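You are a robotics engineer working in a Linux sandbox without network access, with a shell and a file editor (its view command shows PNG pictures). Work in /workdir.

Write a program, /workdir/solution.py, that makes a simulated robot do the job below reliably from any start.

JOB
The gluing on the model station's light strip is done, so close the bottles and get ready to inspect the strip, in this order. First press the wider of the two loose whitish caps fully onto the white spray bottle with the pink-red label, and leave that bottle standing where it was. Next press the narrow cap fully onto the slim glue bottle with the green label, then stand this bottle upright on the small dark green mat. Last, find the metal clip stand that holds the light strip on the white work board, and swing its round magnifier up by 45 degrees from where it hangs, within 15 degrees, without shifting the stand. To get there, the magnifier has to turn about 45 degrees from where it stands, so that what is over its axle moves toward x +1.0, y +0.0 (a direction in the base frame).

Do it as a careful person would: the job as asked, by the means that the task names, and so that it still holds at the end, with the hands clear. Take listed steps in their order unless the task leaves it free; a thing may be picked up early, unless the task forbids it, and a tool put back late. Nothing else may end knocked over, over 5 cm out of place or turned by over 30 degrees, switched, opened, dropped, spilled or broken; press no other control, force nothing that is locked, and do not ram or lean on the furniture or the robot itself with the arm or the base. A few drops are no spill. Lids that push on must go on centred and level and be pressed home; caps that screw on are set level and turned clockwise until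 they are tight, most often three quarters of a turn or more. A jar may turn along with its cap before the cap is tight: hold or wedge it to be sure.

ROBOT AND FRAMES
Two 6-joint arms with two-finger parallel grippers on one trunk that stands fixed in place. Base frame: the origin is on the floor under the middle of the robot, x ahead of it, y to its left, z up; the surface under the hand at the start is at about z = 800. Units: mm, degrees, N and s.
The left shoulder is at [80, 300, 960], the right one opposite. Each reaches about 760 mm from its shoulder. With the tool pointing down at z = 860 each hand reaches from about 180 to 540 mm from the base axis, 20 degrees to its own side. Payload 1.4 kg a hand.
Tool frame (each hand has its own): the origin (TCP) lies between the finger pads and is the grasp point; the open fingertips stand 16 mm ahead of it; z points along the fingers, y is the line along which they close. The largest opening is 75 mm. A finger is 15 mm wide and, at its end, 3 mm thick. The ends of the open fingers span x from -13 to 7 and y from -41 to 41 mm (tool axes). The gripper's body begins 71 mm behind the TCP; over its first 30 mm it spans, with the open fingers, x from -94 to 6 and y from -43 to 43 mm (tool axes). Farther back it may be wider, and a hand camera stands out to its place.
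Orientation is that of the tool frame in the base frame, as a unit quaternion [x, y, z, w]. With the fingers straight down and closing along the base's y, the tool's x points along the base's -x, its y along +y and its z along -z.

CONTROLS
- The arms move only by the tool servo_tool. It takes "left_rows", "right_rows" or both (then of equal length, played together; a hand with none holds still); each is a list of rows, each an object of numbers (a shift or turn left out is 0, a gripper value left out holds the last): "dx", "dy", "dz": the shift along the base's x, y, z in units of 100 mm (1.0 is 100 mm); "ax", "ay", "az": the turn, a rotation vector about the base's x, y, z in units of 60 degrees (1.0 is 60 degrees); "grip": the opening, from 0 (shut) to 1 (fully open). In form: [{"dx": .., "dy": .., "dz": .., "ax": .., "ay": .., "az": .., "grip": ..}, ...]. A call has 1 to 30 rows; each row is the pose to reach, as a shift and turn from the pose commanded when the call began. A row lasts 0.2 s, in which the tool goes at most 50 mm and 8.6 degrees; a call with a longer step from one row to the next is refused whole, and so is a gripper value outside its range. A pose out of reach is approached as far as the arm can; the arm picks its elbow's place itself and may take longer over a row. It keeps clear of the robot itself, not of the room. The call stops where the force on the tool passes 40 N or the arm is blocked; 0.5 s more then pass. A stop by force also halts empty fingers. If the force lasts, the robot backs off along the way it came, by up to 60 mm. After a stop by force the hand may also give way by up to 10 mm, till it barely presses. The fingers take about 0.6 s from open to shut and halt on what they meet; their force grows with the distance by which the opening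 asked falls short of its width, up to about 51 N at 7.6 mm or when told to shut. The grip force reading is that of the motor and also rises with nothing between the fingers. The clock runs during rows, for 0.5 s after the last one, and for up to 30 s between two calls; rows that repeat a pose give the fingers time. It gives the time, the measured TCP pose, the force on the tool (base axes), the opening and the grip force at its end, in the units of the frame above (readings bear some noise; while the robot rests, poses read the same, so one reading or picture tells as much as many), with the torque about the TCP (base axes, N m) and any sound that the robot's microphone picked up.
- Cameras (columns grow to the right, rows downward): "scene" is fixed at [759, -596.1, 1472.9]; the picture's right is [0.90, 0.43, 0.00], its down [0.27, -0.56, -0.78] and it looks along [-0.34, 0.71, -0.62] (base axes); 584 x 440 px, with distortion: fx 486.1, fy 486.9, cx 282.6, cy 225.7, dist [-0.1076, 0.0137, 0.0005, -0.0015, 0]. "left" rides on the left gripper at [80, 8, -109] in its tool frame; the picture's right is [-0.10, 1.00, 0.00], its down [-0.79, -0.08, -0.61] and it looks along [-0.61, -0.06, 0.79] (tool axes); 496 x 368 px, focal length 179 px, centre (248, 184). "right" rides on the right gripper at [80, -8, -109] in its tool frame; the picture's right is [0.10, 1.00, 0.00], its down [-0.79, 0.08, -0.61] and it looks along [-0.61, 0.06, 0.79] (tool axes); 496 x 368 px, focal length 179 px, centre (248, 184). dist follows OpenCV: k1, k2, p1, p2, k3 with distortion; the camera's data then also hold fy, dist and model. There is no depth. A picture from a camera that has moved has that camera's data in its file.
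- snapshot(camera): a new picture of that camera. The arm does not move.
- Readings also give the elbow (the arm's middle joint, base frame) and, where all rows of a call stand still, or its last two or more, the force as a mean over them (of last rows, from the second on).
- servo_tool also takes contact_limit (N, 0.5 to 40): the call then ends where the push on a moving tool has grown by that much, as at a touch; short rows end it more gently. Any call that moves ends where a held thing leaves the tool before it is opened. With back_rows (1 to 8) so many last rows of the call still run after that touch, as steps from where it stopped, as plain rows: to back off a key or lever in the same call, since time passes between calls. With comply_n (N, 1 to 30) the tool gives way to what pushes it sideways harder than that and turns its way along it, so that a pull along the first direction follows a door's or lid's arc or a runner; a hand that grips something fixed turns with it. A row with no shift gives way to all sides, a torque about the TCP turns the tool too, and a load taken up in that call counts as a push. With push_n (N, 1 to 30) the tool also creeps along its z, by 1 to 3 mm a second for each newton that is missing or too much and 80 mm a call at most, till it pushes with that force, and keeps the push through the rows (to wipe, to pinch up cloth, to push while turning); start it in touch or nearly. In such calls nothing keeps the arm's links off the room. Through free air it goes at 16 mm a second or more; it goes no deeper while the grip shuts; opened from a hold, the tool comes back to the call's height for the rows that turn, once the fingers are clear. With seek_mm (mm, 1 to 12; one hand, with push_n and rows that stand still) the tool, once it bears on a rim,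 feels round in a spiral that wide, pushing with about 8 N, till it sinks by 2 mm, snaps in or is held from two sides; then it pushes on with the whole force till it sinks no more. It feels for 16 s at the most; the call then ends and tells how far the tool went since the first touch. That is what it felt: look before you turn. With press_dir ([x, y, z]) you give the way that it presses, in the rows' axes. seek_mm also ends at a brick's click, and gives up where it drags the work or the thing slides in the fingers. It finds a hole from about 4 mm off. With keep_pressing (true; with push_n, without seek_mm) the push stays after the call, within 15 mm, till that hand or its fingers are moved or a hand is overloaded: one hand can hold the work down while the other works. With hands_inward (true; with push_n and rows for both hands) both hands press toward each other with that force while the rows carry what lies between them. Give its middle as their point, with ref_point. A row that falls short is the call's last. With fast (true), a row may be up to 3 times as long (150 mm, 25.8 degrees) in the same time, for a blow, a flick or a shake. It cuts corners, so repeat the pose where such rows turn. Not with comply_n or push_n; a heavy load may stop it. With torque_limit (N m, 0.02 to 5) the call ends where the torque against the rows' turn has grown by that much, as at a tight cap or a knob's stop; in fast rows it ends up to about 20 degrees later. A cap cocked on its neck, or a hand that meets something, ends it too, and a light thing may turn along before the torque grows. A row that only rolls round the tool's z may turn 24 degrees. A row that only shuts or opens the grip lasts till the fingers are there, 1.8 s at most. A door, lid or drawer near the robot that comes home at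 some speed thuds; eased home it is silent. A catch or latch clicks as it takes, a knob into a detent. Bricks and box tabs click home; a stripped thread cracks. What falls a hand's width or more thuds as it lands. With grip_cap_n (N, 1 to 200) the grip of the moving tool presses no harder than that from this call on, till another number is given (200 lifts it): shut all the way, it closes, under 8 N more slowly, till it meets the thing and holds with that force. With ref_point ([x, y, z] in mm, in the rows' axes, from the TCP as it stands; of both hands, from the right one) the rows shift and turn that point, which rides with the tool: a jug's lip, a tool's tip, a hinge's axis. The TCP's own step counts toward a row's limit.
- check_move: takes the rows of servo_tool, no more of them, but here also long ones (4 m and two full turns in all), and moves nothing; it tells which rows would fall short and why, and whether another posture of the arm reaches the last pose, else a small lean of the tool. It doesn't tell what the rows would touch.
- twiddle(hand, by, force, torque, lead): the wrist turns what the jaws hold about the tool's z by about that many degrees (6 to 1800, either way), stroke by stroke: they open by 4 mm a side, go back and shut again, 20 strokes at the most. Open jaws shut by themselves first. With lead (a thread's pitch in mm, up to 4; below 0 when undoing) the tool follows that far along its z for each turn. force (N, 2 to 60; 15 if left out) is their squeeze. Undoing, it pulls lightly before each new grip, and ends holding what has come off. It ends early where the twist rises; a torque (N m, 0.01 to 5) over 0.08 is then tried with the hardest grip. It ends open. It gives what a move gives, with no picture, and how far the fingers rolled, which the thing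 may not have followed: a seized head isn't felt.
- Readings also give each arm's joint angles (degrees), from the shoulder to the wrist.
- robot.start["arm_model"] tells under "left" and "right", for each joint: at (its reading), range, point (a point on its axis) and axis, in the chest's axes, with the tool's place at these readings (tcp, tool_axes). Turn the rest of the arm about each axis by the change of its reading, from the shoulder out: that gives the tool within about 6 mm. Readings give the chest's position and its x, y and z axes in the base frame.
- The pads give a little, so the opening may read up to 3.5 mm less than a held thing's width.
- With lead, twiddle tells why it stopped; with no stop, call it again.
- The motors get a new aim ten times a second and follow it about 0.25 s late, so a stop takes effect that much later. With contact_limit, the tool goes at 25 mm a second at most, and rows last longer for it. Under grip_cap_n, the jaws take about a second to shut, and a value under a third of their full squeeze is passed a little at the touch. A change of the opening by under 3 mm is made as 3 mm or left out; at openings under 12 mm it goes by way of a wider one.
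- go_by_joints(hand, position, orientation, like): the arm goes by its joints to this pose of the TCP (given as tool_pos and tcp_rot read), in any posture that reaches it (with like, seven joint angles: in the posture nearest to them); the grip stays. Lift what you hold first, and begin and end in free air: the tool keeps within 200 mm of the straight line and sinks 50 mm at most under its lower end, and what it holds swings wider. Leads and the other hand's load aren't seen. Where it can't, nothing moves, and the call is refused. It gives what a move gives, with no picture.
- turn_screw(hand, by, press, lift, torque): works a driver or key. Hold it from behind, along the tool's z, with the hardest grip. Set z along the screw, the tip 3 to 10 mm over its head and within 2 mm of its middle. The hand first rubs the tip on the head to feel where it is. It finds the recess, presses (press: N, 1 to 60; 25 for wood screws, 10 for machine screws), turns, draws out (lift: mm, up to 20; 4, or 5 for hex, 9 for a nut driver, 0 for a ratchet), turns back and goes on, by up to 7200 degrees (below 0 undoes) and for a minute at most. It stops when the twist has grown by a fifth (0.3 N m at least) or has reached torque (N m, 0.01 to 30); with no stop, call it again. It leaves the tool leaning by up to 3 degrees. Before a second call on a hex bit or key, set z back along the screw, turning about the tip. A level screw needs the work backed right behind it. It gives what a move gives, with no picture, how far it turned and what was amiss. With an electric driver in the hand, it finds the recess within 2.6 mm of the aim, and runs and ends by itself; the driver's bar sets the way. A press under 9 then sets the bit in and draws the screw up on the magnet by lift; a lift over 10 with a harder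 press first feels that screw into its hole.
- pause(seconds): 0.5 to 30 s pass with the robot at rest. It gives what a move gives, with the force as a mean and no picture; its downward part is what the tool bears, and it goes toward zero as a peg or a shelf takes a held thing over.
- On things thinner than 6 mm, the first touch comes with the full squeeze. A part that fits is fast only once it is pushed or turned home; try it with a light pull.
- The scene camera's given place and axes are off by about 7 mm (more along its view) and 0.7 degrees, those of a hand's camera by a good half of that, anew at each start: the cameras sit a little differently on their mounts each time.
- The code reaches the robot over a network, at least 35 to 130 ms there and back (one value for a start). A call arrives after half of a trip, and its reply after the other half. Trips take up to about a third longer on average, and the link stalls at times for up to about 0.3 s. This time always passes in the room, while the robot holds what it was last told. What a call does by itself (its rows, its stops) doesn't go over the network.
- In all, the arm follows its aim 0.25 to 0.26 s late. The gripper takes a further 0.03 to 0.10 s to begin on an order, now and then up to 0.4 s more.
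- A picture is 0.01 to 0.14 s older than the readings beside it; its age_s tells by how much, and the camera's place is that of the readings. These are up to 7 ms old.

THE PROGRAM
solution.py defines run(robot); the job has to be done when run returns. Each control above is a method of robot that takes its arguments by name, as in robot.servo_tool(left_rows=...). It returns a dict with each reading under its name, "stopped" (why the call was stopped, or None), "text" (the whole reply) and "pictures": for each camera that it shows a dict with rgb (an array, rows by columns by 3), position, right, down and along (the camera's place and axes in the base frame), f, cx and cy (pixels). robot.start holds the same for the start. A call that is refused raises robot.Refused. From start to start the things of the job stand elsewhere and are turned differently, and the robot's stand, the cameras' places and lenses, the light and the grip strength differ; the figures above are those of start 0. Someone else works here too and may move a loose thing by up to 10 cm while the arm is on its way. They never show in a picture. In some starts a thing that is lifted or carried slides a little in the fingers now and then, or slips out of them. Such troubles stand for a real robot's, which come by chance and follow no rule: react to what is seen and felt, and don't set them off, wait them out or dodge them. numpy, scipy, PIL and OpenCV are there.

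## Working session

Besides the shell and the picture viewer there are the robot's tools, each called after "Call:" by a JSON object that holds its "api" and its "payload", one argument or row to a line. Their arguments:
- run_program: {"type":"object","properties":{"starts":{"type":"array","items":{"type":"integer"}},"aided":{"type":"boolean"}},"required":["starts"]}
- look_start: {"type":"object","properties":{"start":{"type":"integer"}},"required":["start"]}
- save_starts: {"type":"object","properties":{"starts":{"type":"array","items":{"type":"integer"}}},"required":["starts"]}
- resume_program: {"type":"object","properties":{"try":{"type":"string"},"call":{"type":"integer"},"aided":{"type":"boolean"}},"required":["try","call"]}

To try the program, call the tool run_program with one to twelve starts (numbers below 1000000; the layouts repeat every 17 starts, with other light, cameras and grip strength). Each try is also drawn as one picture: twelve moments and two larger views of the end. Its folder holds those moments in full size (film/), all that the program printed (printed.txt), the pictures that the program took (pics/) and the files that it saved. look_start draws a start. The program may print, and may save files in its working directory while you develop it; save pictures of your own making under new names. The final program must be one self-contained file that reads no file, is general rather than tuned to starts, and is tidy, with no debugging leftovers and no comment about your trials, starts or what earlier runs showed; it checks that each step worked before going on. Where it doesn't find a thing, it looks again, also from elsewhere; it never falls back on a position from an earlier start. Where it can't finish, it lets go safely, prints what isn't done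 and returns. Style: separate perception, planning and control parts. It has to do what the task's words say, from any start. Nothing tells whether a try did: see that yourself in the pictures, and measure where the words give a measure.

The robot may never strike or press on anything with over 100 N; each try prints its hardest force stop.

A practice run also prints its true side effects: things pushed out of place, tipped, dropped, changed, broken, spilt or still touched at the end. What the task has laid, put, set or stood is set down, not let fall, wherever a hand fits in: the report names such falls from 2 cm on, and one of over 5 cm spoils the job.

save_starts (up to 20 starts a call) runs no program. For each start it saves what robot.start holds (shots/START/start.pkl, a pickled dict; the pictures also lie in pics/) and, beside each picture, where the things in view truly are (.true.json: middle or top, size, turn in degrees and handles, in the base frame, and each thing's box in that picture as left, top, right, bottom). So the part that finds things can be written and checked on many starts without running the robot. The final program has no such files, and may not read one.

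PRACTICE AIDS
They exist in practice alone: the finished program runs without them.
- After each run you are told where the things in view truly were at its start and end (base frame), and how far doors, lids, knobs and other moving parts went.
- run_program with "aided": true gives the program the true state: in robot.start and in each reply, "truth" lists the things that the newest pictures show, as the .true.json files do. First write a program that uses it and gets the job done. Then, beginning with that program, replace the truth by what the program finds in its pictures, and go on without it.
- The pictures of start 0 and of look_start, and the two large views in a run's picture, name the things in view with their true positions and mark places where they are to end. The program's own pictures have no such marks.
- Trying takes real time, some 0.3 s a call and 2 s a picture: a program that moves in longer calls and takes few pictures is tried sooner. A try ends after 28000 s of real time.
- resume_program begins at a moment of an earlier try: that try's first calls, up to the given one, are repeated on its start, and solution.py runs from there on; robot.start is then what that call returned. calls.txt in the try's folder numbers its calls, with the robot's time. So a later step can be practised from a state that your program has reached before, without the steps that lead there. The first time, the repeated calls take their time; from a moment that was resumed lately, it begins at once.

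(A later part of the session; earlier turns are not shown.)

View /tmp/capcheck.png

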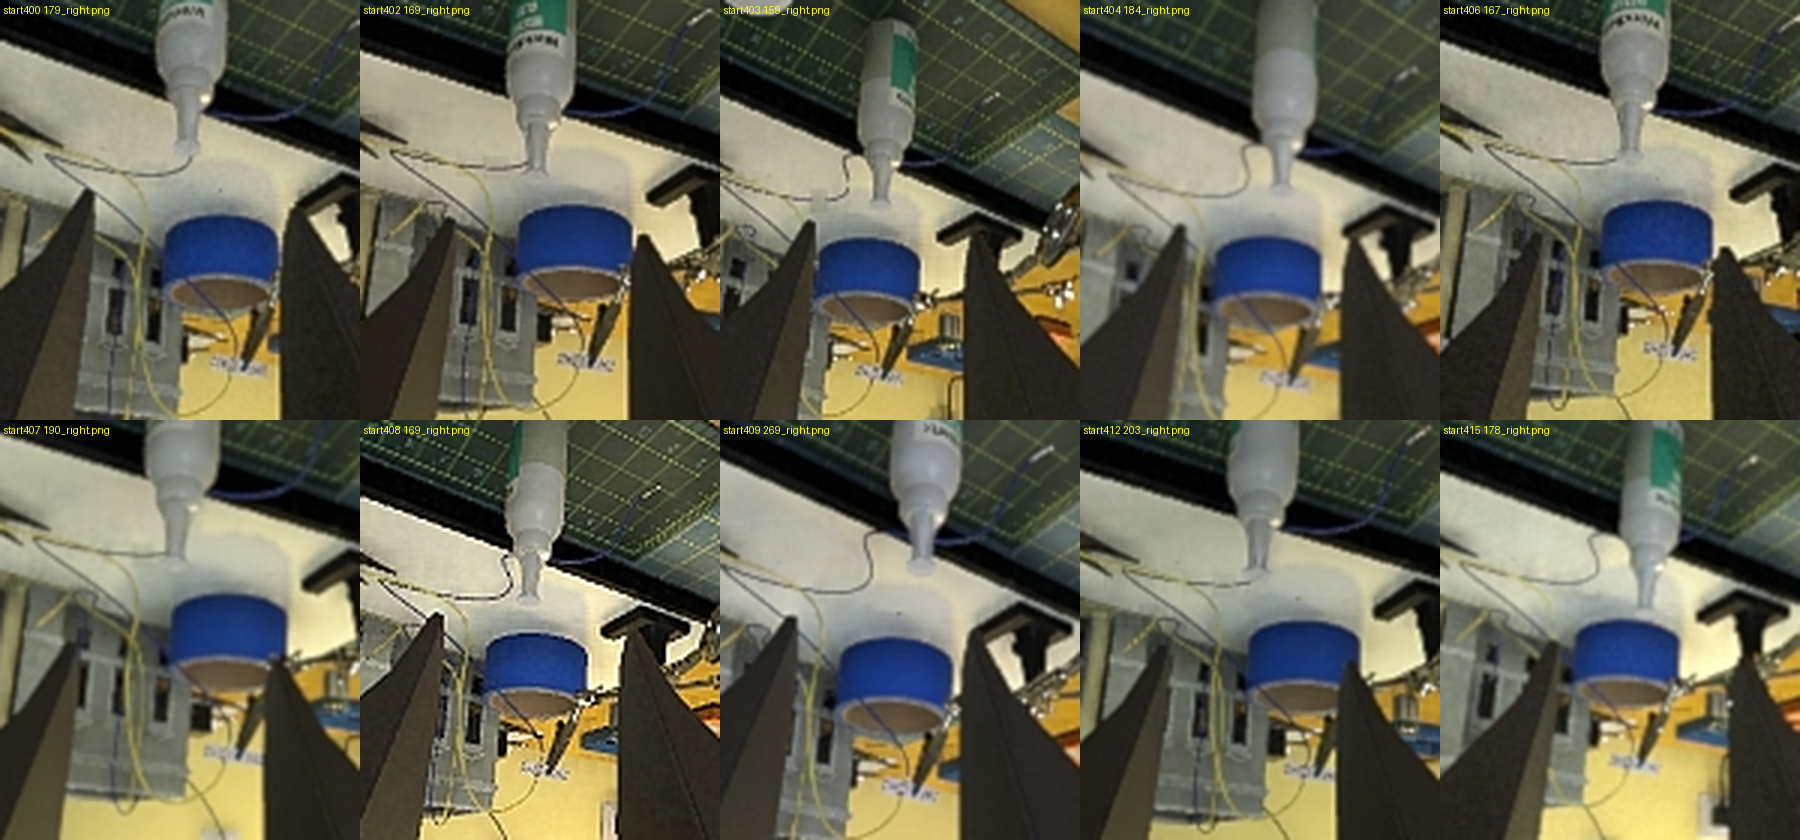

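```bash
cd /workdir && for d in runs/037_start4* runs/038_start4*; do cmp -s $d/solution.py solution.py && s=same || s=DIFFERENT; echo "$d [$s]: $(tr '\n' '|' < $d/printed.txt)"; done; python3 -m py_compile solution.py && echo compiles; grep -n "open(\|pickle\|truth\|DEV" solution.py | head
```

```text
runs/037_start400 [same]: All done.|
runs/037_start401 [same]: All done.|
runs/037_start402 [same]: All done.|
runs/037_start403 [same]: All done.|
runs/037_start404 [same]: All done.|
runs/037_start405 [same]: All done.|
runs/037_start406 [same]: All done.|
runs/037_start407 [same]: While trying to stand the glue bottle on the mat: the right hand cannot carry the glue bottle.|All done.|
runs/037_start408 [same]: All done.|
runs/038_start409 [same]: While trying to cap the spray bottle: the wide cap is down but does not snap home.|All done.|
runs/038_start410 [same]: All done.|
runs/038_start411 [same]: All done.|
runs/038_start412 [same]: While trying to stand the glue bottle on the mat: the right arm was stopped: stopped in row 6 (right hand): the held thing left the tool; the commanded pose is now the measured one.|All done.|
runs/038_start413 [same]: All done.|
runs/038_start414 [same]: All done.|
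runs/038_start415 [same]: All done.|
runs/038_start416 [same]: All done.|
compiles
```

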